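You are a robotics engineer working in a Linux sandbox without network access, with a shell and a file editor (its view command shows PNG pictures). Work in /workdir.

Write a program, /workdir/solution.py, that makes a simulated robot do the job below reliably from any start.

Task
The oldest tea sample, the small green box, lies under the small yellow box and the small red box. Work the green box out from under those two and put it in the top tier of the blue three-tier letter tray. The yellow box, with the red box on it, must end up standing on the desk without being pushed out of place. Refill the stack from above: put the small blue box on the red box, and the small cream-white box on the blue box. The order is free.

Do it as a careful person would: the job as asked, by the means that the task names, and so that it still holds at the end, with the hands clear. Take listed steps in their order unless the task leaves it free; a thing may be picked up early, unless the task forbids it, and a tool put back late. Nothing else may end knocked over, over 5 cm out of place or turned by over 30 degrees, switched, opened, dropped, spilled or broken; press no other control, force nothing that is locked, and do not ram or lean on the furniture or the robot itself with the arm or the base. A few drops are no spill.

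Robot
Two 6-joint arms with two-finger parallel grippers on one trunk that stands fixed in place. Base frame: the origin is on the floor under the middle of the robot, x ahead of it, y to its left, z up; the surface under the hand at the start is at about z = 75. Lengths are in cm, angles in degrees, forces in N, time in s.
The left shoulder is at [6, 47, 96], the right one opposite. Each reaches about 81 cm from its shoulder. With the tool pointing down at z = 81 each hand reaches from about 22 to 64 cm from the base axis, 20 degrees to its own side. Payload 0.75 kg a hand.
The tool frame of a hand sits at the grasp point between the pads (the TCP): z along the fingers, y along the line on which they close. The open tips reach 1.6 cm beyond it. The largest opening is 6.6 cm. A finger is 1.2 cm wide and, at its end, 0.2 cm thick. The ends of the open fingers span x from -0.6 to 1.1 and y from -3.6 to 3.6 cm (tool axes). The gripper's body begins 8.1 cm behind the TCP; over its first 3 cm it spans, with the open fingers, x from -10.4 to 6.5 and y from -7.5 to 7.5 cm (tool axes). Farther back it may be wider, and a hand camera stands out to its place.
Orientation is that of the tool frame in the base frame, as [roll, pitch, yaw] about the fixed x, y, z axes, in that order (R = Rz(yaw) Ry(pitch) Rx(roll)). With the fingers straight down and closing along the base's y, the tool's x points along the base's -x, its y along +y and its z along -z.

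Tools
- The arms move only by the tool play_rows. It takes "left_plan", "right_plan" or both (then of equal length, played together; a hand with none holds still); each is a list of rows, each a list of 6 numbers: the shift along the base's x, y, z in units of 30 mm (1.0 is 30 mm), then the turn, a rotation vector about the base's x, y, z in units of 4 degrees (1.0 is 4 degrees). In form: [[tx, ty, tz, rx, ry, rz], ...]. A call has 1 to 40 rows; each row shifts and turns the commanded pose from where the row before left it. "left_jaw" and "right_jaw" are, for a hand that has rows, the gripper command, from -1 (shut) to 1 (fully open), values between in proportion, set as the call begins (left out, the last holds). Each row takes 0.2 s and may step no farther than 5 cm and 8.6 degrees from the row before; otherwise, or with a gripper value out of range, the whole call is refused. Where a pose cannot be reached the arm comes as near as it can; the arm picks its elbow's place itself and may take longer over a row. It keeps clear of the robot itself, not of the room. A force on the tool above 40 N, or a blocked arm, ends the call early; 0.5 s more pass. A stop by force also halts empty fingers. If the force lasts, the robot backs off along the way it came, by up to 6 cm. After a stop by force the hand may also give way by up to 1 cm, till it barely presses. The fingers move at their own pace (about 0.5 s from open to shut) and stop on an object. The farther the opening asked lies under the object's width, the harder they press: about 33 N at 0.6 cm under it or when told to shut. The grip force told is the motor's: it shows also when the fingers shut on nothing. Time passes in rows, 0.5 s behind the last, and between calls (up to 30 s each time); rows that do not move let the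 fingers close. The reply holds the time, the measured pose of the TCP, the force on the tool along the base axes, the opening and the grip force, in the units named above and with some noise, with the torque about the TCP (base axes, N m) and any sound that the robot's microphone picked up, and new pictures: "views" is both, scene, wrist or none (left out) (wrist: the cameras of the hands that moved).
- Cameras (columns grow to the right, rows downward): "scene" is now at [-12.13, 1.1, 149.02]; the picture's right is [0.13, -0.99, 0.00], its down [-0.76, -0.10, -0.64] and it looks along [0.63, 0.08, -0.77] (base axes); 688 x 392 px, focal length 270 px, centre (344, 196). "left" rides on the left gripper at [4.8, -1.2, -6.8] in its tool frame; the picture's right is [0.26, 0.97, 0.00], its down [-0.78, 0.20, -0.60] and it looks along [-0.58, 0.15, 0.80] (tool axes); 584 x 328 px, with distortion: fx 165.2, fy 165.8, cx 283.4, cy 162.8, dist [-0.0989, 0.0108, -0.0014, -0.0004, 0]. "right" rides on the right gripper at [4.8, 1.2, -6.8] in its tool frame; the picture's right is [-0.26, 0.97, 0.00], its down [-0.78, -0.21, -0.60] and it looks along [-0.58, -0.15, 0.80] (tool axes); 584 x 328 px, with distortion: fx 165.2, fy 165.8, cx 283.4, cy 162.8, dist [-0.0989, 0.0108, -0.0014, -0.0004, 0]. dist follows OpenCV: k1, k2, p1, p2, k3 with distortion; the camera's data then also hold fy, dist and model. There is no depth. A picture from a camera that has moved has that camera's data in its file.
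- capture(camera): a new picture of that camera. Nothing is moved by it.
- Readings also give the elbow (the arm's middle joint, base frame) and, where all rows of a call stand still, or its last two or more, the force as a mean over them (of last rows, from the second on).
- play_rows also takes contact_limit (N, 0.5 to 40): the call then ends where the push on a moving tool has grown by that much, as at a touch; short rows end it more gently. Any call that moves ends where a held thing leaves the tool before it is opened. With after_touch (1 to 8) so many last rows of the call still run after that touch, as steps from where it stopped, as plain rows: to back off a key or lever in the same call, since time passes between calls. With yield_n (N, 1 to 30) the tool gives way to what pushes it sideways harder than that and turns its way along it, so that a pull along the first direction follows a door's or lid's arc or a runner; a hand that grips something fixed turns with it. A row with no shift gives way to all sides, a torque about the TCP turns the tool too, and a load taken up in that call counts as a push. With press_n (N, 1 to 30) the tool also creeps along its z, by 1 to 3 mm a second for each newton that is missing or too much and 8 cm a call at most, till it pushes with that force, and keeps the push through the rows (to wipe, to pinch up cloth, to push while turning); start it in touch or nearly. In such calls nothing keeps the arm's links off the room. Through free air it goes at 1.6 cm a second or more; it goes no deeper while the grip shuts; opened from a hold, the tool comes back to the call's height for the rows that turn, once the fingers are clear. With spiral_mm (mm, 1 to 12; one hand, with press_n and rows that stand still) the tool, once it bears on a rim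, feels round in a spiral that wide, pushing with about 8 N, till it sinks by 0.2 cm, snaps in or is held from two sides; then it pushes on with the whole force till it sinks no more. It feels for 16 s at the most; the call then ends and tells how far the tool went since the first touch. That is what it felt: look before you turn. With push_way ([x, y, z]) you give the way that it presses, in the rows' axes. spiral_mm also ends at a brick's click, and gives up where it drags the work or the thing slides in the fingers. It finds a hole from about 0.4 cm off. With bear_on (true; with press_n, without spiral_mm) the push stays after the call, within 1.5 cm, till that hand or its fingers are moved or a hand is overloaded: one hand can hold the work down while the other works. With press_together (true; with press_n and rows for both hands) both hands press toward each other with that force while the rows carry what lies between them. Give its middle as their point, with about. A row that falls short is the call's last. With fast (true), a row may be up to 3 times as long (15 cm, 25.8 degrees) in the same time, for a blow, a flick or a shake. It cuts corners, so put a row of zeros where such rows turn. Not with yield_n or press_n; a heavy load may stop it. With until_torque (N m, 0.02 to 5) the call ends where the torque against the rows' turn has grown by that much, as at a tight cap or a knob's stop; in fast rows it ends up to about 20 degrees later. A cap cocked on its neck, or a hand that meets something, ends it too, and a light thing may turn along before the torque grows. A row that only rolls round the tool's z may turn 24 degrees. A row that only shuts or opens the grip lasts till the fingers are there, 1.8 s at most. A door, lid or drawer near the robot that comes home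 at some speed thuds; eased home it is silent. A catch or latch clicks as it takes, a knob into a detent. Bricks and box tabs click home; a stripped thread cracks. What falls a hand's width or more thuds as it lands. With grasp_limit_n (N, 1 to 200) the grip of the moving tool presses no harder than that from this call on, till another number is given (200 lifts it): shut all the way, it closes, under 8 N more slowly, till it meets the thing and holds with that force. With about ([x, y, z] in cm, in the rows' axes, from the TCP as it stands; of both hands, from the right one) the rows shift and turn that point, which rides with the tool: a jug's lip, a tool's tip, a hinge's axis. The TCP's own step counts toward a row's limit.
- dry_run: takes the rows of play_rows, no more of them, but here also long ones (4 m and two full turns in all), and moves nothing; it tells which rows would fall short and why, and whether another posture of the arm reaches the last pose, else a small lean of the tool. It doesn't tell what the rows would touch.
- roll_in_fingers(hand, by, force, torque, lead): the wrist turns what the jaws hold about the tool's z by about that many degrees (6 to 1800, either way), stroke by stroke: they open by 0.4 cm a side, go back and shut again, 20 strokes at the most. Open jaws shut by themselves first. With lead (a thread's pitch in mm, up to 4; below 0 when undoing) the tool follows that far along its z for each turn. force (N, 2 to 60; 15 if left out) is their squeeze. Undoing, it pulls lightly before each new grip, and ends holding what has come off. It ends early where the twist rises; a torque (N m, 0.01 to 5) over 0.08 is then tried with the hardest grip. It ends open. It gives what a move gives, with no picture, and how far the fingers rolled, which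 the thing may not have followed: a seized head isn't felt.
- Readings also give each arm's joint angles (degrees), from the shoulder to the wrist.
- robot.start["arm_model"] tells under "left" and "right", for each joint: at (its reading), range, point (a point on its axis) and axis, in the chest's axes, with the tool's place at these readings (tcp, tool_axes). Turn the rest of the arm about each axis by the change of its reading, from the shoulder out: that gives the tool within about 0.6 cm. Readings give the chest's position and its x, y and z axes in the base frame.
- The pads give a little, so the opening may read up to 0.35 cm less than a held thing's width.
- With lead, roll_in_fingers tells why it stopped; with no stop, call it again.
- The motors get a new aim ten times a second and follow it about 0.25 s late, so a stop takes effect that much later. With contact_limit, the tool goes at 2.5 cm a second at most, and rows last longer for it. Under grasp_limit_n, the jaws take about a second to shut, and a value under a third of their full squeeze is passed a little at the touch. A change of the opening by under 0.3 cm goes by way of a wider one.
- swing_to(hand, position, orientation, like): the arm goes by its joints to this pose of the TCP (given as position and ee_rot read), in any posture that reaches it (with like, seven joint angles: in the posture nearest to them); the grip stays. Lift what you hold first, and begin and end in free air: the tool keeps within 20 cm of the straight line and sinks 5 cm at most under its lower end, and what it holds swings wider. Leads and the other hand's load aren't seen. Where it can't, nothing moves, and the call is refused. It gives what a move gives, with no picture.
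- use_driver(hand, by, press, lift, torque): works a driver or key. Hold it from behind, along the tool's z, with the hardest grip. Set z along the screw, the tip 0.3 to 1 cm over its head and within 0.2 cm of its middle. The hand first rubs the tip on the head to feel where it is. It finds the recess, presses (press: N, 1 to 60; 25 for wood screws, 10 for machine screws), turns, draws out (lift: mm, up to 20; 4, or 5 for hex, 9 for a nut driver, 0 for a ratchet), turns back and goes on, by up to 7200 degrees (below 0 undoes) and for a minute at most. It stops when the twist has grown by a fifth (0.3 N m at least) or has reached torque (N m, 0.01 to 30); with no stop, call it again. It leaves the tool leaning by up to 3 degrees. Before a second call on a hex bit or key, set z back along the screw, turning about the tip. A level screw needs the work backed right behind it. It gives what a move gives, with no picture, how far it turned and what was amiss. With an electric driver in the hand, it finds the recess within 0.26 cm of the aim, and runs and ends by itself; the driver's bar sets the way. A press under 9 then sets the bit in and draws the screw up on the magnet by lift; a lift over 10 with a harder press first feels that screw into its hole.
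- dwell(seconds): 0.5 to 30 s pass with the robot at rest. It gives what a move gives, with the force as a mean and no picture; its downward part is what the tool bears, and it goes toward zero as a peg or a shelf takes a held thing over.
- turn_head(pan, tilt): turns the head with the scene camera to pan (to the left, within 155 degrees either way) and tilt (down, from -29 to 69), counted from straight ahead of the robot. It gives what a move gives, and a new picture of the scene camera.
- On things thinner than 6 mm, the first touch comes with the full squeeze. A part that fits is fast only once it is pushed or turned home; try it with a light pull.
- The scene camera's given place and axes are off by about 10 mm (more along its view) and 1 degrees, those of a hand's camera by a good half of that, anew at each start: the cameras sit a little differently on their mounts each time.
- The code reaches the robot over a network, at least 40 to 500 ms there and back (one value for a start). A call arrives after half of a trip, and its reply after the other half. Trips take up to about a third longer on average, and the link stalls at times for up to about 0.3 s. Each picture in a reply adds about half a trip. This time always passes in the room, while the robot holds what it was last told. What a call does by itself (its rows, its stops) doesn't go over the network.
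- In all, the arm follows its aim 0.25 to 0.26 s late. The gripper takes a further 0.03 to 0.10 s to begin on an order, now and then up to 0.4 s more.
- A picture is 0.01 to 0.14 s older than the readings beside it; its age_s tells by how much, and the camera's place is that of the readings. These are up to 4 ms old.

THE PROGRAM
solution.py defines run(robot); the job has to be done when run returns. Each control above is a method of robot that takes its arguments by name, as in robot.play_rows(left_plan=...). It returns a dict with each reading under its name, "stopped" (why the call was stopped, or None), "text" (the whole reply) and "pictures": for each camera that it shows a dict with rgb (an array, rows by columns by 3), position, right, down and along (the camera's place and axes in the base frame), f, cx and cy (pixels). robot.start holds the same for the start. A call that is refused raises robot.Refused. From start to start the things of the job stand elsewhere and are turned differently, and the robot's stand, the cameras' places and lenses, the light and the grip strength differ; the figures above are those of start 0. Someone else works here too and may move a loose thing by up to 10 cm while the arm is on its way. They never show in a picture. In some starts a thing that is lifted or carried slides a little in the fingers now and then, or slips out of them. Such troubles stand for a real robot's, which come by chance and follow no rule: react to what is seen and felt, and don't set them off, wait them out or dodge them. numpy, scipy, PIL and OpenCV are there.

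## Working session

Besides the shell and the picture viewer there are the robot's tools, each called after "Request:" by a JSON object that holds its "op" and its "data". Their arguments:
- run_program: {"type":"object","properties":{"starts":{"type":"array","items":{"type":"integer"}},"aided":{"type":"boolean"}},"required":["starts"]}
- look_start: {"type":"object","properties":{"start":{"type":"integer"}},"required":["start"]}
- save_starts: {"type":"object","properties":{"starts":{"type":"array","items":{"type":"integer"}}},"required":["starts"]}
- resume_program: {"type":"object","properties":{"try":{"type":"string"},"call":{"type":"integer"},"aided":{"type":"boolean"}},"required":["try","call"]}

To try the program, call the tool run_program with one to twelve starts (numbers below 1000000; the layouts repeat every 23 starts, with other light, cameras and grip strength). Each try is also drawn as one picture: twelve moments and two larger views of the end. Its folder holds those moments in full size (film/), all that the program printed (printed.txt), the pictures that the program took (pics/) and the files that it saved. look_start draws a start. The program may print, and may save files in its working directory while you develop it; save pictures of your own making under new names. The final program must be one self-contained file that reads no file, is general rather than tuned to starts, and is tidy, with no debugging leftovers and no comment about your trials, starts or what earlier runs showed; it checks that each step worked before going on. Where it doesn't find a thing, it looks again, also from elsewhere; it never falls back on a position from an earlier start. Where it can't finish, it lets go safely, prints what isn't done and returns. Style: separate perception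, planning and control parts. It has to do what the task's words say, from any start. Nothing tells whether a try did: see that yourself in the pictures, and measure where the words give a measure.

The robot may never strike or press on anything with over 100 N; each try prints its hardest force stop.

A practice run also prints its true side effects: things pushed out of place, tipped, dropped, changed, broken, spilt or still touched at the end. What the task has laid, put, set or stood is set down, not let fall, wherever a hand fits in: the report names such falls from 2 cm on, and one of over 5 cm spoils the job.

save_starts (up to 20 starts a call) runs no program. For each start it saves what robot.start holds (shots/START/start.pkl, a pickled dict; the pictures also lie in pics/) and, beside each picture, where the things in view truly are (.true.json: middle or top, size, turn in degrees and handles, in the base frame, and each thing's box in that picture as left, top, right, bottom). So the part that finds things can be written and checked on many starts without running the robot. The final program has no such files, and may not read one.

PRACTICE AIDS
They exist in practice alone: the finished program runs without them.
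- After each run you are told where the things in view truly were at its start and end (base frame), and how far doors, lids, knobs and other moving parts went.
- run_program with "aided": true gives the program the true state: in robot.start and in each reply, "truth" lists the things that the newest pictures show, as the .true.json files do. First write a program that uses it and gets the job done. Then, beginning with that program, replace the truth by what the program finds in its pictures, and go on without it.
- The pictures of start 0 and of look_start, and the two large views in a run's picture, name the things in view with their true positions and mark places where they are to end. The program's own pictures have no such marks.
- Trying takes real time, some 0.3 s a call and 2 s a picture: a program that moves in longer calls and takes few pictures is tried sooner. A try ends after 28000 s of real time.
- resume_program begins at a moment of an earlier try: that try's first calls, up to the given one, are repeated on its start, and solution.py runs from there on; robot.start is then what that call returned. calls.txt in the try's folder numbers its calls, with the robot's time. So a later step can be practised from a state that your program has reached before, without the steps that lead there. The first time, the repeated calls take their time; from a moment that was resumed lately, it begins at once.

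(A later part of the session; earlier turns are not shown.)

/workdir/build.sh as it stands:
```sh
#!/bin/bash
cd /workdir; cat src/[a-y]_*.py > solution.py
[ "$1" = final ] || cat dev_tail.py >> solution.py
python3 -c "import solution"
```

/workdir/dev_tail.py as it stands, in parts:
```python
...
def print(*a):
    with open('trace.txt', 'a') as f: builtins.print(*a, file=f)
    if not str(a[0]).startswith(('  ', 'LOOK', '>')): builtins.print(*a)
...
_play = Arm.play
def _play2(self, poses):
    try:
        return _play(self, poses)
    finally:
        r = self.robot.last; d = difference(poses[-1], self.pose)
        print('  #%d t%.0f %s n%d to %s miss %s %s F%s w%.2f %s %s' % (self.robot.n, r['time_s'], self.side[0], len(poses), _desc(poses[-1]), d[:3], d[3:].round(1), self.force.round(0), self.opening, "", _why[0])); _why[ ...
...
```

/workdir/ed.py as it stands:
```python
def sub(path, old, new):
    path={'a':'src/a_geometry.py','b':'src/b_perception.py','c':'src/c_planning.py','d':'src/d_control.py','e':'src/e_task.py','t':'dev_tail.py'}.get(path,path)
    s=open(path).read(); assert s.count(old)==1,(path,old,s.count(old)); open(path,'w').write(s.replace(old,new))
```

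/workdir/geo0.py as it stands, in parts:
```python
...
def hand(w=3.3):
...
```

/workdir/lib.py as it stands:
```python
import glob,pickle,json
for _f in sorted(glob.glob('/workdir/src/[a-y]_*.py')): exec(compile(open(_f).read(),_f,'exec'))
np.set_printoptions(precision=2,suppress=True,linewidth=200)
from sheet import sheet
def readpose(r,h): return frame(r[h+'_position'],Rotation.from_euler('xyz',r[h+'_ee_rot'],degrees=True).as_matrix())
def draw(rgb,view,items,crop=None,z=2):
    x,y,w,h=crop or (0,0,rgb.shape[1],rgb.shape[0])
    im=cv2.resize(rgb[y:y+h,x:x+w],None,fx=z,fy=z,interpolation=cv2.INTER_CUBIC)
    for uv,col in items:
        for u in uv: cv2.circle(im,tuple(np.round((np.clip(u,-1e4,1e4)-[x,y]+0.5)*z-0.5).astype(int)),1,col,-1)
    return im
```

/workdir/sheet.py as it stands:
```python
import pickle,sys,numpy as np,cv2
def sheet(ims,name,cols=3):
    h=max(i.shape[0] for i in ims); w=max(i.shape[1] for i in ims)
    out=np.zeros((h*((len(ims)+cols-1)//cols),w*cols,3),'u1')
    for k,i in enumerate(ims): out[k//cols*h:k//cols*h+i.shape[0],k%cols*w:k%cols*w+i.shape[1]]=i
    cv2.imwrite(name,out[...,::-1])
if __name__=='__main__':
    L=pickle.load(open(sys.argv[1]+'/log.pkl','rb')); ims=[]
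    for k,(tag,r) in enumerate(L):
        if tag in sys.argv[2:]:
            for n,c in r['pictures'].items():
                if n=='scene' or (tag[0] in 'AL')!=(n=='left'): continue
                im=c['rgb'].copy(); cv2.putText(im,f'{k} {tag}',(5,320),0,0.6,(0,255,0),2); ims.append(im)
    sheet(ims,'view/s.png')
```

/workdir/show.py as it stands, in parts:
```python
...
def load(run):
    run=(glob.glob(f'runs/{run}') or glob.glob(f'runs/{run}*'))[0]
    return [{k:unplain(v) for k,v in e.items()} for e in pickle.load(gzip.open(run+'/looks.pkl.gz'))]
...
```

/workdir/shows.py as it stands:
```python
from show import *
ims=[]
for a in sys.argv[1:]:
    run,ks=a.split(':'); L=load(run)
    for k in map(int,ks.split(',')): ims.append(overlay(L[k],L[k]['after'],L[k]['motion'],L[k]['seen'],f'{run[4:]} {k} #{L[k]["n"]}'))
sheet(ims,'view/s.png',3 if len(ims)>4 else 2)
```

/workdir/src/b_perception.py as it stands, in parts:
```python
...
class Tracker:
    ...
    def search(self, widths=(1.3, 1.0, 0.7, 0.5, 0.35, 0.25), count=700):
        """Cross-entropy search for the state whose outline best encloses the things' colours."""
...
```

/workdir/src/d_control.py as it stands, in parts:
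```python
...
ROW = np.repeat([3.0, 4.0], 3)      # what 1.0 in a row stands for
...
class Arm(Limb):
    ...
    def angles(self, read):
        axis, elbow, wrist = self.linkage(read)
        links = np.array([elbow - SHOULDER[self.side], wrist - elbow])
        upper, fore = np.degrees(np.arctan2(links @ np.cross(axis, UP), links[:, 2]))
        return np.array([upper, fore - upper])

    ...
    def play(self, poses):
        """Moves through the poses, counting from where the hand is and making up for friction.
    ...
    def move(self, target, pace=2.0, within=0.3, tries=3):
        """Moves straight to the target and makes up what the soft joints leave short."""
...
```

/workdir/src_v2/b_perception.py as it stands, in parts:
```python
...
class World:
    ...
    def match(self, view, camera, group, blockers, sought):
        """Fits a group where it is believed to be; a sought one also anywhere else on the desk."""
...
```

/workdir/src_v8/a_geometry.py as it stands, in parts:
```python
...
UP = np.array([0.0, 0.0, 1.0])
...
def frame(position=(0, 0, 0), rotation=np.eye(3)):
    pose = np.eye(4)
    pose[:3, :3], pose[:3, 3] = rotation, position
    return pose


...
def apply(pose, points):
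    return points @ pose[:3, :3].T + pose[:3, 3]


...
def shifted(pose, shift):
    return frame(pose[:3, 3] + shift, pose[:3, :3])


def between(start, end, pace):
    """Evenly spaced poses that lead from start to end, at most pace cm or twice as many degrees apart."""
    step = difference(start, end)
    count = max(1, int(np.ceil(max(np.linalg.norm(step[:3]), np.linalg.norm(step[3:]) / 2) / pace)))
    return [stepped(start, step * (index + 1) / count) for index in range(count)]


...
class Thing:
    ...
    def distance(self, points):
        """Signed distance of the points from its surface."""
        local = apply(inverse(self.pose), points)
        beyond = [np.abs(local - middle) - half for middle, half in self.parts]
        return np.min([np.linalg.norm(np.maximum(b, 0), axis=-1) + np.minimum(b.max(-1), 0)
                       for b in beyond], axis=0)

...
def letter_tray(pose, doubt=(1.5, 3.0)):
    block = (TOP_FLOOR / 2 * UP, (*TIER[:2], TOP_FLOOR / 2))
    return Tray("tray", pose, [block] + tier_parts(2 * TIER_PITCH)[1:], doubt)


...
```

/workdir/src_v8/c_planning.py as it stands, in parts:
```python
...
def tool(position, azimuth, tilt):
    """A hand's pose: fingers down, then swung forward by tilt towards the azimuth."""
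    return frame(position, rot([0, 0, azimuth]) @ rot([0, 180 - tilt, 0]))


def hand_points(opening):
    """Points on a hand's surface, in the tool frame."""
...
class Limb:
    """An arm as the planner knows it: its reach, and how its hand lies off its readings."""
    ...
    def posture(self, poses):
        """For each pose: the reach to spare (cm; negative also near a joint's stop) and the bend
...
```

Request:
{"op": "run_program", "data": {"starts": [122,123,124,125]}}

```text
start 122: the program ran to its end; ended at 302 s after 137 calls; force stops 0; side effects: tea sample box was let fall 2 cm into its place; picture: runs/030_start122/film.png
truly, at the start (base frame, cm): tea sample box middle [32.0, 5.8, 77.2], turned -90.0 degrees; out-tray stack upper tier top [65.0, 2.5, 97.0], turned -90.0 degrees; tea sample box middle [44.0, 0.0, 77.2], turned 0.0 degrees; tea sample box middle [32.0, 5.8, 86.2], turned -90.0 degrees; tea sample box middle [23.3, -7.6, 77.2], turned 137.0 degrees; tea sample box middle [32.0, 5.8, 81.7], turned -90.0 degrees; tied bundle of flat boxes middle [42.5, 36.0, 82.5], turned -86.0 degrees; flat gift box middle [43.4, 34.6, 77.8], turned -94.0 degrees; flat gift box middle [42.4, 35.3, 76.2], turned -90.0 degrees; flat gift box middle [43.4, 36.1, 77.0], turned -87.0 degrees
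truly, at the end (base frame, cm): tea sample box middle [60.8, -4.4, 99.2], turned -71.0 degrees; out-tray stack upper tier top [65.0, 2.5, 97.0], turned -90.0 degrees; tea sample box middle [31.9, 5.8, 86.2], turned -89.0 degrees; tea sample box middle [32.0, 5.8, 81.7], turned -89.0 degrees; tea sample box middle [31.7, 5.6, 90.7], turned -89.0 degrees; tied bundle of flat boxes middle [42.5, 36.0, 82.5], turned -86.0 degrees; flat gift box middle [43.4, 34.6, 77.8], turned -94.0 degrees; flat gift box middle [43.4, 36.1, 77.0], turned -87.0 degrees; flat gift box middle [42.4, 35.3, 76.2], turned -90.0 degrees; flat gift box middle [42.5, 35.6, 75.4], turned -90.0 degrees; tea sample box middle [32.0, 5.7, 77.2], turned -89.0 degrees
pair [-0.11 -0.11] [-0.1 -0.1]

start 123: the program ran to its end; ended at 325 s after 154 calls; force stops 0; side effects: none; picture: runs/030_start123/film.png
truly, at the start (base frame, cm): tea sample box middle [32.0, 5.8, 77.2], turned -90.0 degrees; out-tray stack upper tier top [65.0, 2.5, 97.0], turned -90.0 degrees; tea sample box middle [35.7, -14.1, 77.2], turned -44.0 degrees; tea sample box middle [32.0, 5.8, 86.2], turned -90.0 degrees; tea sample box middle [23.9, -8.8, 77.2], turned -39.0 degrees; tea sample box middle [32.0, 5.8, 81.7], turned -90.0 degrees; tied bundle of flat boxes middle [42.5, 36.0, 82.5], turned -86.0 degrees; red ledger middle [65.0, 3.0, 87.4], turned -90.0 degrees; out-tray stack middle [65.0, 2.5, 88.3], turned -90.0 degrees; flat gift box middle [43.4, 34.5, 77.8], turned -94.0 degrees
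truly, at the end (base frame, cm): tea sample box middle [61.9, -3.5, 99.2], turned -51.0 degrees; out-tray stack upper tier top [65.0, 2.5, 97.0], turned -90.0 degrees; tea sample box middle [32.0, 5.4, 86.2], turned -92.0 degrees; tea sample box middle [31.9, 5.5, 81.7], turned -91.0 degrees; tea sample box middle [32.0, 5.1, 90.7], turned 88.0 degrees; tied bundle of flat boxes middle [42.5, 36.0, 82.5], turned -86.0 degrees; flat gift box middle [43.4, 34.5, 77.8], turned -94.0 degrees; flat gift box middle [43.4, 36.1, 77.0], turned -87.0 degrees; flat gift box middle [42.4, 35.3, 76.2], turned -90.0 degrees; flat gift box middle [42.5, 35.6, 75.4], turned -90.0 degrees; tea sample box middle [31.9, 5.6, 77.2], turned -91.0 degrees
pair [-0.01 -0.18] [-0.03 -0.18]
the blue box is not seen where it was

start 124: the program ran to its end; ended at 448 s after 170 calls; force stops 0; side effects: none; picture: runs/030_start124/film.png
truly, at the start (base frame, cm): tea sample box middle [32.0, 0.8, 77.2], turned -90.0 degrees; out-tray stack upper tier top [65.0, -2.5, 97.0], turned -90.0 degrees; tea sample box middle [42.3, -17.9, 77.2], turned -52.0 degrees; tea sample box middle [32.0, 0.8, 86.2], turned -90.0 degrees; tea sample box middle [22.6, -12.5, 77.2], turned 157.0 degrees; tea sample box middle [32.0, 0.8, 81.7], turned -90.0 degrees; tied bundle of flat boxes middle [42.5, 31.0, 82.5], turned -86.0 degrees; flat gift box middle [43.4, 29.6, 77.8], turned -94.0 degrees; flat gift box middle [42.4, 30.3, 76.2], turned -90.0 degrees
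truly, at the end (base frame, cm): tea sample box middle [61.4, -9.4, 99.2], turned -80.0 degrees; out-tray stack upper tier top [65.0, -2.5, 97.0], turned -90.0 degrees; tea sample box middle [31.9, 0.4, 86.2], turned -90.0 degrees; tea sample box middle [32.0, 0.6, 81.7], turned -91.0 degrees; tea sample box middle [31.8, 0.5, 90.7], turned 91.0 degrees; tied bundle of flat boxes middle [42.5, 31.0, 82.5], turned -86.0 degrees; flat gift box middle [43.4, 29.6, 77.8], turned -94.0 degrees; flat gift box middle [43.4, 31.1, 77.0], turned -87.0 degrees; flat gift box middle [42.4, 30.3, 76.2], turned -90.0 degrees; flat gift box middle [42.5, 30.6, 75.4], turned -90.0 degrees; tea sample box middle [32.0, 0.6, 77.2], turned -91.0 degrees
pair [ 0.04 -0.31] [ 0.05 -0.32]
the blue box is not seen where it was

start 125: the program ran to its end; ended at 409 s after 158 calls; force stops 0; side effects: none; picture: runs/030_start125/film.png
truly, at the start (base frame, cm): tea sample box middle [32.0, 5.8, 77.2], turned -90.0 degrees; out-tray stack upper tier top [65.0, 2.5, 97.0], turned -90.0 degrees; tea sample box middle [40.6, -8.9, 77.2], turned -169.0 degrees; tea sample box middle [32.0, 5.8, 86.2], turned -90.0 degrees; tea sample box middle [23.5, -5.8, 77.2], turned 156.0 degrees; tea sample box middle [32.0, 5.8, 81.7], turned -90.0 degrees; tied bundle of flat boxes middle [42.5, 36.0, 82.5], turned -86.0 degrees; out-tray stack middle [65.0, 2.5, 88.3], turned -90.0 degrees
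truly, at the end (base frame, cm): tea sample box middle [61.1, -4.7, 99.2], turned -71.0 degrees; out-tray stack upper tier top [65.0, 2.5, 97.0], turned -90.0 degrees; tea sample box middle [32.3, 5.7, 86.2], turned 91.0 degrees; tea sample box middle [32.1, 5.7, 81.7], turned -89.0 degrees; tea sample box middle [32.2, 5.9, 90.7], turned -88.0 degrees; tied bundle of flat boxes middle [42.5, 36.0, 82.5], turned -86.0 degrees; flat gift box middle [43.4, 34.6, 77.8], turned -94.0 degrees; flat gift box middle [43.4, 36.1, 77.0], turned -87.0 degrees; flat gift box middle [42.4, 35.3, 76.2], turned -90.0 degrees; flat gift box middle [42.5, 35.6, 75.4], turned -90.0 degrees; tea sample box middle [32.1, 5.7, 77.2], turned -89.0 degrees
pair [-0.01 -0.07] [ 0.14 -0.11]
```

```bash
cd /workdir && grep -n "held\|^> \|jaw\|!!" runs/030_start122/trace.txt | cut -c1-170 | head -90; grep -H "held yellow" runs/030_*/trace.txt
```

```text
1:> work
2:> calibrate left
3:> calibrate right
4:> search 
10:> ease
11:> stand_by
15:> take left yellow Grasp(flip=0, tilt=-10, back=-0.5, up=1.0, lean=0)
29:  #22 jaw l 0.0 -> w5.84 moved [-0.02  0.01 -0.08  0.    0.2  -0.  ] F[-1.  1.  5.] 12.8
31:> pull
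32:   held yellow [ 0.03  0.07 -0.01 -0.25  0.43  0.7 ]
37:   held yellow [-0.01  0.02  0.   -0.29 -0.1   0.01]
39:> stand_by
40:> take right green Grasp(flip=0, tilt=50, back=2.5, up=1.7, lean=4)
50:  #38 jaw r 0.0 -> w5.82 moved [ 0.08 -0.05  0.01 -0.29 -0.22 -0.5 ] F[ -2. -20.   6.] 13.8
58:> restore
59:   held yellow [ 0.   -0.   -0.    0.09  0.02 -0.03]
63:> lower left 
67:  #53 jaw l 6.6 -> w6.59 moved [-0.01  0.07 -0.13  0.3  -0.1   0.06] F[-0.  1.  4.] 0.0
68:> withdraw left
72:> inspect left yellow
76:> deliver right
77:> put right 
80:   held green [ 0.02 -0.01 -0.1  -0.47  1.81 -0.2 ]
83:   held green [ 0.05 -0.03 -0.14 -0.42 -0.17 -0.13]
86:   held green [ 0.03 -0.02 -0.12 -0.11 -0.28  0.08]
88:> lower right 
94:  #72 jaw r 6.6 -> w6.59 moved [ 0.02  0.01  0.01  0.1  -0.06  0.07] F[5. 5. 3.] 0.1
96:> inspect right green
100:> transfer blue 
102:> take right blue Grasp(flip=0, tilt=40, back=np.float64(0.5142300877492314), up=0.7, lean=20.0)
117:  #91 jaw r 0.0 -> w5.84 moved [ 0.12  0.12  0.07  0.13 -0.3   0.15] F[-10. -10.   6.] 13.0
119:> put right 
121:   held blue [ 0.48 -0.03 -0.26 -0.26 -0.8  -0.36]
125:   held blue [ 0.01 -0.    0.01 -0.14  0.37  0.23]
127:> lower right 
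132:  #103 jaw r 6.6 -> w6.59 moved [ 0.   -0.05 -0.1  -0.07 -0.01 -0.07] F[2. 6. 4.] 0.0
134:> inspect right blue
138:> transfer white 
141:> take left white Grasp(flip=180, tilt=20, back=np.float64(1.073616114660535), up=0.7, lean=10.0)
152:  #119 jaw l 0.0 -> w5.82 moved [ 0.04 -0.02 -0.06  0.   -0.14 -0.07] F[-9. 20.  4.] 13.9
154:> put left 
156:   held white [-0.13  0.06  0.05  0.12 -0.41  0.06]
159:   held white [ 0.    0.01 -0.   -0.06  0.11  0.01]
161:> lower left 
165:  #129 jaw l 6.6 -> w6.59 moved [-0.03 -0.01 -0.02  0.    0.    0.  ] F[-1.  5.  2.] 0.0
167:> inspect left white
171:> check
172:> search 
runs/030_start122/trace.txt:   held yellow [ 0.03  0.07 -0.01 -0.25  0.43  0.7 ]
runs/030_start122/trace.txt:   held yellow [-0.01  0.02  0.   -0.29 -0.1   0.01]
runs/030_start122/trace.txt:   held yellow [ 0.   -0.   -0.    0.09  0.02 -0.03]
runs/030_start123/trace.txt:   held yellow [-0.04  0.03 -0.03 -0.11  0.62 -0.51]
runs/030_start123/trace.txt:   held yellow [-0.    0.02 -0.   -0.2  -0.04 -0.04]
runs/030_start123/trace.txt:   held yellow [-0.01  0.01 -0.   -0.13 -0.09  0.03]
runs/030_start124/trace.txt:   held yellow [-0.13  0.01  0.02 -0.25 -0.17 -0.47]
runs/030_start124/trace.txt:   held yellow [-0.01  0.03  0.   -0.24 -0.09 -0.22]
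runs/030_start124/trace.txt:   held yellow [-0.01  0.02 -0.   -0.26 -0.16 -0.08]
runs/030_start125/trace.txt:   held yellow [-0.01  0.07 -0.05 -0.34  0.49  0.13]
runs/030_start125/trace.txt:   held yellow [-0.    0.   -0.01  0.31 -0.04 -0.1 ]
runs/030_start125/trace.txt:   held yellow [ 0.02  0.01  0.01 -0.26  0.16  0.02]
```

```bash
cd /workdir && python3 shows.py 030_start122:6,7,8,10,11 030_start123:7 
```

```text
(no output)
```

View /workdir/view/s.png

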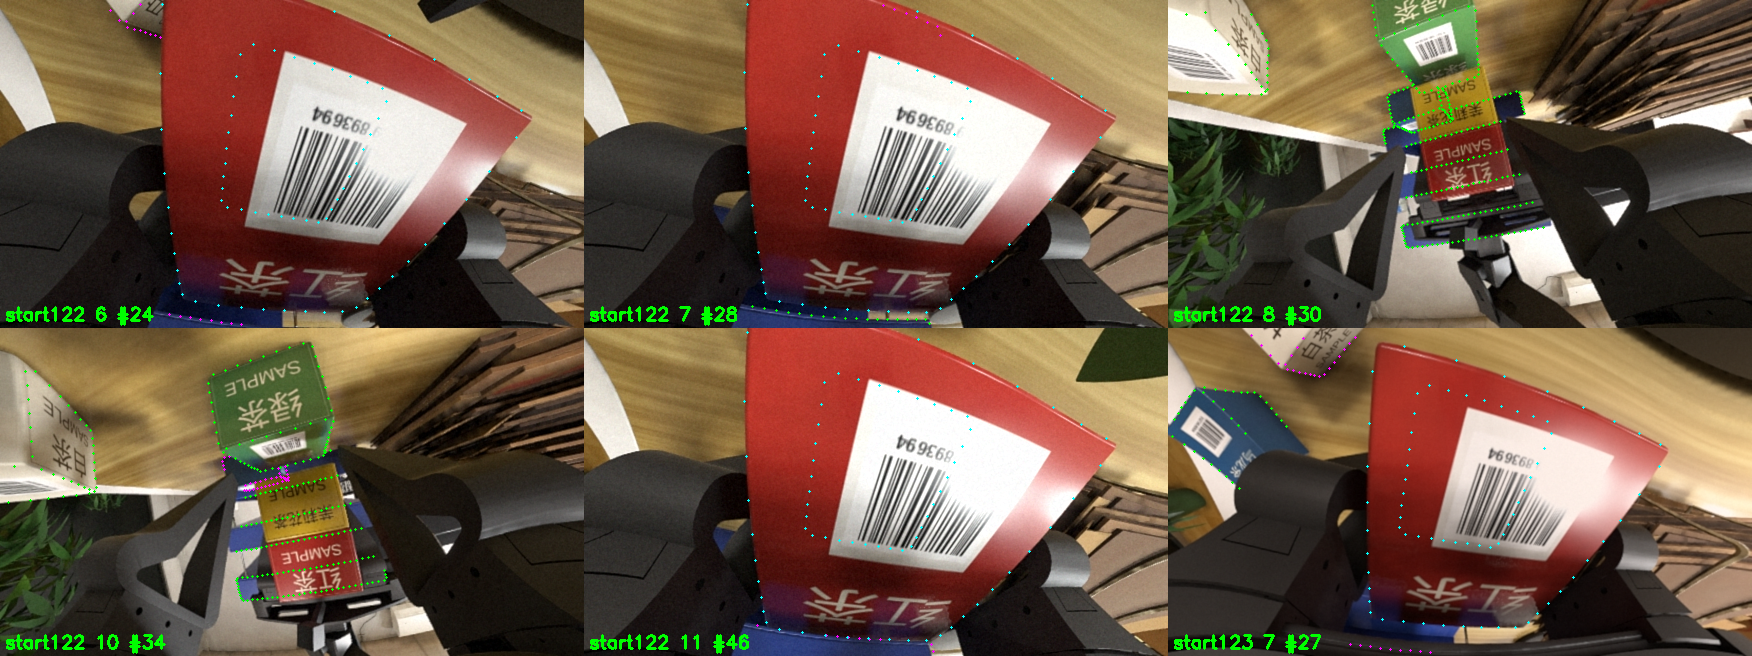

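```bash
cd /workdir && sed -n '58,68p;84,99p;123,137p;157,170p' runs/030_start122/trace.txt | cut -c1-200; cat runs/030_start122/printed.txt; grep -l "let fall" runs/*/* 2>/dev/null | head
```

```text
> restore
   held yellow [ 0.   -0.   -0.    0.09  0.02 -0.03]
LOOK 11 #46 [0. 0. 0. 0. 0. 0.]  cpu 0.1
  #47 t101 l n8 to (32.57 6.06 81.35 az0.4 t-9.7) miss [0.18 0.27 0.13] [ 0.3 -0.4  0.1] F[ 14. -19.  -5.] w5.84  
  #48 t102 l n1 to (32.57 6.06 81.35 az0.4 t-9.7) miss [-0.06  0.03 -0.08] [-0.1  0.1  0. ] F[-10.  16.   1.] w5.84  
> lower left 
  #49 t104 l n2 to (32.54 6.08 80.31 az0.4 t-9.8) miss [-0.08 -0.   -0.15] [0.  0.2 0.1] F[ 4. -5.  5.] w5.84  
  #50 t105 l n2 to (32.57 6.06 79.35 az0.4 t-9.7) miss [-0.05  0.    0.03] [-0.1  0.  -0.1] F[ 4. -4.  4.] w5.84  
  #51 t107 l n4 to (32.57 6.06 77.95 az0.4 t-9.7) miss [-0.03  0.    0.44] [-0.2  0.1 -0.1] F[-7. 10. 12.] w5.84  
  #53 jaw l 6.6 -> w6.59 moved [-0.01  0.07 -0.13  0.3  -0.1   0.06] F[-0.  1.  4.] 0.0
> withdraw left
LOOK 14 #63 [ 0.1  -0.   -0.3   0.13 -0.39  0.27] tray[s1.00 n43 65.1 2.7 -0] cpu 0.2
  #64 t141 r n3 to (58.99 -4.98 107.47 az18.9 t51.8) miss [-0.08  0.05 -0.16] [ 0.1 -0.2 -0. ] F[-20. -20. -10.] w5.82  
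   held green [ 0.03 -0.02 -0.12 -0.11 -0.28  0.08]
LOOK 15 #65 [ 0.    0.02 -0.01 -0.01  0.18  0.15] tray[s1.00 n38 65.1 2.6 -0] cpu 0.2
> lower right 
  #66 t144 r n3 to (59.17 -4.85 105.73 az18.9 t49.0) miss [-0.01  0.04 -0.24] [-0.1  0.2 -0.2] F[-22. -22. -10.] w5.82  
  #67 t146 r n3 to (59.40 -4.79 104.17 az18.8 t46.3) miss [ 0.04  0.01 -0.28] [-0.1 -0.   0.1] F[-23. -23.  -9.] w5.82  
  #68 t147 r n3 to (59.62 -4.73 102.60 az18.7 t43.5) miss [ 0.03 -0.01  0.38] [ 0.  -0.4  0.1] F[-23. -22.  -7.] w5.82  
  #69 t149 r n1 to (59.62 -4.73 102.60 az18.7 t43.5) miss [ 0.03 -0.01  0.34] [ 0.1 -0.3  0. ] F[-1. -1.  5.] w5.82  
  #70 t151 r n5 to (59.62 -4.73 101.20 az18.7 t43.5) miss [-0.14 -0.09  1.38] [ 0.8 -0.6 -0.1] F[22. 22. 10.] w5.82  
  #72 jaw r 6.6 -> w6.59 moved [ 0.02  0.01  0.01  0.1  -0.06  0.07] F[5. 5. 3.] 0.1
  #73 t156 r n4 to (59.07 -4.92 107.43 az18.7 t51.5) miss [ 0.24 -0.05  0.17] [-0.1  0.2 -0.2] F[18. 18.  5.] w6.59  
> inspect right green
  #74 t158 r n4 to (56.46 -5.92 107.59 az18.4 t51.2) miss [ 0.02 -0.1   0.27] [ 0.  -0.2 -0.1] F[19. 21.  7.] w6.59  
LOOK 16 #75 [ 0.07 -0.16 -0.1   0.15 -0.22 -0.07] tray[s1.00 n64 65.2 2.7 -0] green[s0.93 n36 61.0 -4.2 19] cpu 0.3
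   singly ('green', array([60.93, -4.18]), 19)
  #95 t208 r n4 to (32.07 6.04 90.61 az1.7 t39.5) miss [-0.17 -0.26 -0.37] [-0.3  0.5 -0.3] F[1. 5. 5.] w5.84  
  #96 t209 r n1 to (32.07 6.04 90.61 az1.7 t39.5) miss [-0.07  0.15  0.02] [0.1 0.2 0.1] F[ -5. -23.  -1.] w5.84  
   held blue [ 0.01 -0.    0.01 -0.14  0.37  0.23]
LOOK 22 #97 [ 0.2  -0.08 -0.12  0.34 -0.48  0.14] tray[s1.00 n22 65.3 1.4 2] yellow[s1.00 n10 32.0 6.1 2] cpu 0.5
> lower right 
  #98 t212 r n3 to (32.11 6.13 89.33 az1.8 t39.8) miss [ 0.12 -0.13  0.16] [0.3 0.1 0. ] F[1. 6. 6.] w5.84  
  #99 t214 r n3 to (32.01 6.13 88.12 az1.7 t39.9) miss [0.12 0.08 0.39] [ 0.5 -0.3 -0.3] F[ -3. -11.   2.] w5.84  
  #100 t215 r n1 to (32.01 6.13 88.12 az1.7 t39.9) miss [ 0.07  0.03 -0.14] [ 0.  -0.2 -0.1] F[ 0. -1.  3.] w5.84  
  #101 t217 r n4 to (32.01 6.13 86.72 az1.7 t39.9) miss [-0.14  0.11  0.32] [-0.1 -0.   0.3] F[1. 7. 7.] w5.84  
  #103 jaw r 6.6 -> w6.59 moved [ 0.   -0.05 -0.1  -0.07 -0.01 -0.07] F[2. 6. 4.] 0.0
  #104 t222 r n4 to (32.01 6.13 90.62 az1.7 t39.9) miss [-0.09  0.28 -0.02] [ 0.  -0.3  0.4] F[-1. -3. -8.] w6.59  
> inspect right blue
  #105 t226 r n4 to (25.93 6.19 93.60 az2.1 t40.2) miss [0.34 0.01 0.1 ] [ 0.   0.5 -0.2] F[ 4. 26. -2.] w6.59  
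LOOK 23 #106 [-0.01 -0.09  0.03 -0.38  0.05 -1.14] tray[s0.98 n92 65.1 2.5 -0] white[s0.96 n16 23.2 -7.4 47] yellow[s0.91 n32 32.1 5.9 1] blue[s1.00 n50 31.9 6.0 1] cpu 0.6
   singly ('blue', array([31.95,  5.97]), 1)
LOOK 27 #122 [-0.29  0.12 -0.83 -3.99  5.89 -0.79] tray[s0.81 n57 65.4 2.6 -0] yellow[s0.72 n24 32.1 5.7 0] cpu 0.7
  #123 t271 l n2 to (30.79 5.76 94.96 az0.4 t19.6) miss [ 0.11  0.31 -0.07] [0.3 0.2 0.2] F[ 2. -4.  6.] w5.82  
   held white [ 0.    0.01 -0.   -0.06  0.11  0.01]
LOOK 28 #124 [-0.01  0.06 -0.05 -0.01  0.38  0.  ] tray[s1.00 n41 65.5 2.6 0] yellow[s0.71 n32 32.1 5.7 0] cpu 0.5
> lower left 
  #125 t274 l n2 to (30.82 5.93 93.63 az0.5 t19.3) miss [0.11 0.07 0.01] [ 0.  -0.2  0. ] F[ 1. -2.  5.] w5.82  
  #126 t275 l n3 to (30.77 5.71 92.46 az0.3 t19.7) miss [ 0.07 -0.02  0.08] [-0.4  0.2  0. ] F[ 2. -4.  6.] w5.82  
  #127 t277 l n4 to (30.77 5.71 91.06 az0.3 t19.7) miss [ 0.01 -0.19  0.32] [-0.2 -0.2  0.1] F[-0.  2.  6.] w5.82  
  #129 jaw l 6.6 -> w6.59 moved [-0.03 -0.01 -0.02  0.    0.    0.  ] F[-1.  5.  2.] 0.0
  #130 t282 l n4 to (30.77 5.71 94.96 az0.3 t19.7) miss [-0.14 -0.11 -0.  ] [ 0.1 -0.1 -0.3] F[-1.  2. -9.] w6.59  
> inspect left white
  #131 t286 l n4 to (30.64 -0.39 97.96 az0.0 t19.7) miss [ 0.19  0.27 -0.41] [0.5 0.3 0.4] F[-7. 22. -6.] w6.59  
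LOOK 29 #132 [ 0.15  0.01  0.03  0.13  0.12 -0.74] tray[s0.93 n113 65.3 2.6 0] yellow[s0.63 n24 32.2 5.8 0] white[s0.95 n36 31.9 5.7 1] cpu 0.9
   singly ('white', array([31.89,  5.72]), 1)
pair [-0.11 -0.11] [-0.1 -0.1]
```

```bash
cd /workdir && python3 - <<'E'
from lib import *
C=pickle.load(open('runs/030_start122/calls.pkl','rb'))
for i in range(65,74):
    n,kw,r=C[i]
    rows=np.array(kw['right_plan'])
    print(i,len(rows),(rows.sum(0)*ROW),r['right_position'],r['right_ee_rot'],r.get('right_mean force'),r['right_joint angles'],r['stopped'])
tray=letter_tray(frame((65,2.5,75)))
h=tool((59.48,-4.82,102.58),18.7+0,43.5)
for nm,pts in (('fingers',hand_points(5.82)[:156]),('housings',hand_points(5.82)[156:])):
    d=tray.distance(apply(h,pts)); print(nm,d.min(),apply(h,pts)[d.argmin()],pts[d.argmin()])
print(Limb('right').posture([h]))
E
cat > solution.py <<'E'
def run(robot):
    r = robot.play_rows(right_plan=[[0]*6], views="both")
    print(r["time_s"], r["right_position"], r["right_width"])
    for t in r.get("truth", []):
        if 'tea' in t['name'] and t['centre'][0]>50: print(t)
E
```

```text
65 2 [0. 0. 0. 0. 0. 0.] [58.49, -4.05, 107.69] [-174.7, 54.2, -154.9] [-20.69, -21.42, -9.84] [45.5, 38.0, 0.0, 45.6, -29.1, 49.1, 32.6] None
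66 5 [ 0.24  0.07 -1.8  -1.16  2.72 -0.11] [58.71, -3.95, 105.89] [-175.0, 51.2, -155.4] [-22.19, -21.74, -9.67] [45.2, 40.4, 0.0, 43.1, -26.9, 51.7, 31.1] None
67 5 [ 0.25  0.03 -1.55 -1.06  2.5   0.05] [58.99, -3.92, 104.28] [-175.0, 48.6, -155.2] [-22.73, -22.88, -9.45] [44.7, 42.7, 0.0, 40.6, -24.6, 53.7, 29.0] None
68 5 [ 0.19  0.06 -1.49 -0.99  2.71 -0.26] [59.2, -3.88, 103.38] [-175.2, 46.2, -155.5] [-23.08, -22.22, -6.97] [44.4, 45.5, 0.0, 36.1, -22.6, 57.4, 27.0] None
69 4 [-0.11 -0.07 -0.38 -0.11  0.47 -0.1 ] [59.2, -3.88, 103.34] [-175.4, 46.2, -155.7] [-0.93, -0.96, 4.63] [44.4, 45.5, 0.0, 36.1, -22.6, 57.4, 27.2] None
70 8 [-0.25 -0.21  1.49  1.78 -1.64 -0.04] [59.03, -3.96, 102.98] [-176.1, 46.7, -156.3] [21.68, 22.09, 9.99] [44.5, 44.0, 0.0, 39.9, -23.2, 54.7, 28.8] None
71 3 [0.   0.   1.38 0.   0.   0.  ] [58.93, -4.06, 104.59] [-176.4, 46.8, -156.7] [-17.24, -16.96, -9.61] [44.5, 44.0, 0.0, 36.9, -22.4, 57.4, 27.6] None
72 6 [0. 0. 0. 0. 0. 0.] [58.95, -4.05, 104.6] [-176.5, 46.9, -156.7] [4.54, 5.49, 2.93] [44.4, 44.0, 0.0, 36.9, -22.4, 57.3, 27.6] None
73 7 [-0.59 -0.28  4.93  2.56 -7.88  0.02] [58.86, -4.12, 107.99] [-174.4, 53.6, -155.2] [18.17, 18.34, 4.91] [45.3, 39.5, 0.0, 42.0, -28.3, 51.7, 31.4] None
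fingers 1.654034982344994 [ 54.25  -1.32 103.02] [ 2.48  5.   -2.95]
housings 2.5172603618231535 [ 52.07  -9.65 103.94] [ 5.28 -2.2  -6.88]
(array([0.39]), array([59.1]))
```

Request:
{"op": "resume_program", "data": {"try": "030_start122", "call": 71, "aided": true}}

```text
start 122: the program ran to its end; ended at 153 s after 1 calls; force stops 0; side effects: sample f1 is still touched; picture: runs/031_start122/film.png
truly, at the start (base frame, cm): tea sample box middle [32.0, 5.8, 77.2], turned -90.0 degrees; out-tray stack upper tier top [65.0, 2.5, 97.0], turned -90.0 degrees; tea sample box middle [44.0, 0.0, 77.2], turned 0.0 degrees; tea sample box middle [32.0, 5.8, 86.2], turned -90.0 degrees; tea sample box middle [23.3, -7.6, 77.2], turned 137.0 degrees; tea sample box middle [32.0, 5.8, 81.7], turned -90.0 degrees; tied bundle of flat boxes middle [42.5, 36.0, 82.5], turned -86.0 degrees; flat gift box middle [43.4, 34.6, 77.8], turned -94.0 degrees; flat gift box middle [42.4, 35.3, 76.2], turned -90.0 degrees; flat gift box middle [43.4, 36.1, 77.0], turned -87.0 degrees
truly, at the end (base frame, cm): tea sample box middle [61.2, -4.3, 101.8], turned -70.0 degrees; out-tray stack upper tier top [65.0, 2.5, 97.0], turned -90.0 degrees; tea sample box middle [44.0, 0.0, 77.2], turned 0.0 degrees; tea sample box middle [32.0, 5.7, 81.7], turned -89.0 degrees; tea sample box middle [23.3, -7.6, 77.2], turned 137.0 degrees; out-tray stack middle [65.0, 2.5, 88.3], turned -90.0 degrees; red ledger middle [65.0, 3.0, 87.4], turned -90.0 degrees; tied bundle of flat boxes middle [42.5, 36.0, 82.5], turned -86.0 degrees; flat gift box middle [43.4, 34.6, 77.8], turned -94.0 degrees; flat gift box middle [43.4, 36.1, 77.0], turned -87.0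 degrees; flat gift box middle [42.4, 35.3, 76.2], turned -90.0 degrees; flat gift box middle [42.5, 35.6, 75.4], turned -90.0 degrees; tea sample box middle [32.0, 5.7, 77.2], turned -89.0 degrees
153.0 [58.92, -4.07, 104.6] 5.82
{'name': 'tea sample box', 'centre': [61.2, -4.3, 101.8], 'size': [6.0, 7.5, 4.5], 'yaw': -70.0, 'tilt': 14, 'foot_top_z': [98.6, 104.9]}
```

```bash
cd /workdir && ./build.sh && cat > t_touch.py <<'E'
import glob,re,sys,pickle,numpy as np
np.set_printoptions(precision=2,suppress=True,linewidth=200)
rows=[]
for pat in sys.argv[1:]:
  for run in sorted(glob.glob('runs/'+pat)):
    try: T=open(run+'/trace.txt').read().splitlines(); C=pickle.load(open(run+'/calls.pkl','rb'))
    except Exception: continue
    for i,l in enumerate(T):
        if l.startswith('> lower'):
            side=l.split()[2]; j=i+1; mv=[]
            while j<len(T) and not ('jaw' in T[j] or T[j].startswith('>')):
                m=re.match(r'\s+#(\d+) t\d+ . n(\d+) to \((\S+) (\S+) (\S+) .* miss \[(.*?)\]',T[j])
                if m: mv.append((int(m[1]),float(m[3]),float(m[5]),float(m[6].split()[2])))
                j+=1
            if j<len(T) and 'jaw' in T[j]:
                n=int(re.search(r'#(\d+)',T[j])[1]); z=lambda k:C[k][2][side+'_position'][2]
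                kind='tray' if mv[-1][1]>50 else 'desk' if mv[-1][2]<81 else 'stack'
                rows.append((kind,run[5:],mv[-1][3],z(mv[-1][0])-z(mv[-1][0]-1),z(n-1)-z(mv[-1][0]),z(n)-z(n-1),C[mv[-1][0]][2][side+'_joint angles'][1]-C[mv[-1][0]-1][2][side+'_joint angles'][1]))
for kind in ('tray','desk','stack'):
    R=[r for r in rows if r[0]==kind]; A=np.array([r[2:] for r in R])
    print(kind,len(R),'short, last step, back-off rise, jaw, shoulder'); print(np.percentile(A,[0,10,50,90,100],axis=0))
    for r in R:
        if r[4]>0.45 or r[2]>1.0 or abs(r[5])>0.5: print('   ',r[1],np.array(r[2:]))
E
python3 t_touch.py '019*' '025*' '026*' '030*'
```

```text
tray 39 short, last step, back-off rise, jaw, shoulder
[[ 0.25 -1.47 -0.1  -0.38 -1.6 ]
 [ 0.3  -1.09 -0.   -0.23 -1.2 ]
 [ 0.44 -0.45  0.05  0.08 -0.5 ]
 [ 0.69 -0.01  0.72  0.18  0.02]
 [ 1.43  0.26  1.61  0.6   0.1 ]]
    019_start61 [ 0.64 -0.64  0.5   0.05 -0.6 ]
    025_start100 [ 1.06 -0.45  1.58  0.28 -0.8 ]
    025_start108 [0.89 0.04 1.37 0.   0.  ]
    025_start110 [ 1.43 -0.12  1.41  0.19 -1.2 ]
    026_start119 [0.59 0.26 0.56 0.6  0.  ]
    030_start122 [ 1.38 -0.36  1.61  0.01 -1.5 ]
desk 42 short, last step, back-off rise, jaw, shoulder
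[[ 0.29 -1.26 -0.02 -0.31  0.1 ]
 [ 0.41 -1.03 -0.01 -0.22  0.4 ]
 [ 0.48 -0.92  0.   -0.07  0.7 ]
 [ 0.77 -0.58  0.01  0.    1.19]
 [ 1.54 -0.31  0.04  0.04  1.9 ]]
    019_start63 [ 1.01 -0.43  0.   -0.24  0.4 ]
    025_start111 [ 1.54 -0.31  0.    0.    0.1 ]
stack 81 short, last step, back-off rise, jaw, shoulder
[[ 0.27 -1.39 -0.15 -0.37 -0.3 ]
 [ 0.29 -1.21 -0.03 -0.22  0.1 ]
 [ 0.37 -1.04 -0.01 -0.08  0.6 ]
 [ 0.62 -0.19  0.04  0.    1.  ]
 [ 1.3   0.56  0.81  0.31  1.9 ]]
    019_start66 [1.3  0.56 0.71 0.31 0.2 ]
    025_start108 [1.05 0.36 0.81 0.02 0.1 ]
```

```bash
cd /workdir && cat > _e.py <<'E'
from ed import sub
sub('d','''    def play(self, poses):
        """Moves through the poses, counting from where the hand is and making up for friction.

        Returns whether it was stopped early."""''','''    def play(self, poses, sinking=False):
        """Moves through the poses, counting from where the hand is and making up for friction.
        A sinking arm never has its shoulder turned back, which could lift the hand.

        Returns whether it was stopped early."""''')
sub('d','''            turn = self.angles(after) - self.angles(before)
''','''            turn = self.angles(after) - self.angles(before)
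            turn[0] = 1 if sinking else turn[0]
''')
sub('d','''        """Sinks a little past the target, till something bears the hand, and stops pressing on it.''',
'''        """Sinks a little past the target, till something bears the hand, and eases the push on it.''')
sub('d','''            self.move(shifted(target, -depth * UP), pace=0.4, tries=1)
''','''            self.play(between(self.pose, shifted(target, -depth * UP), 0.4), sinking=True)
''')
sub('d','shifted(self.read, short * UP)','shifted(self.read, min(short, 0.4) * UP)')
sub('t','''def _play2(self, poses):
    try:
        return _play(self, poses)''','''def _play2(self, poses, **k):
    try:
        return _play(self, poses, **k)''')
E
python3 _e.py && ./build.sh
```

```text
(no output)
```

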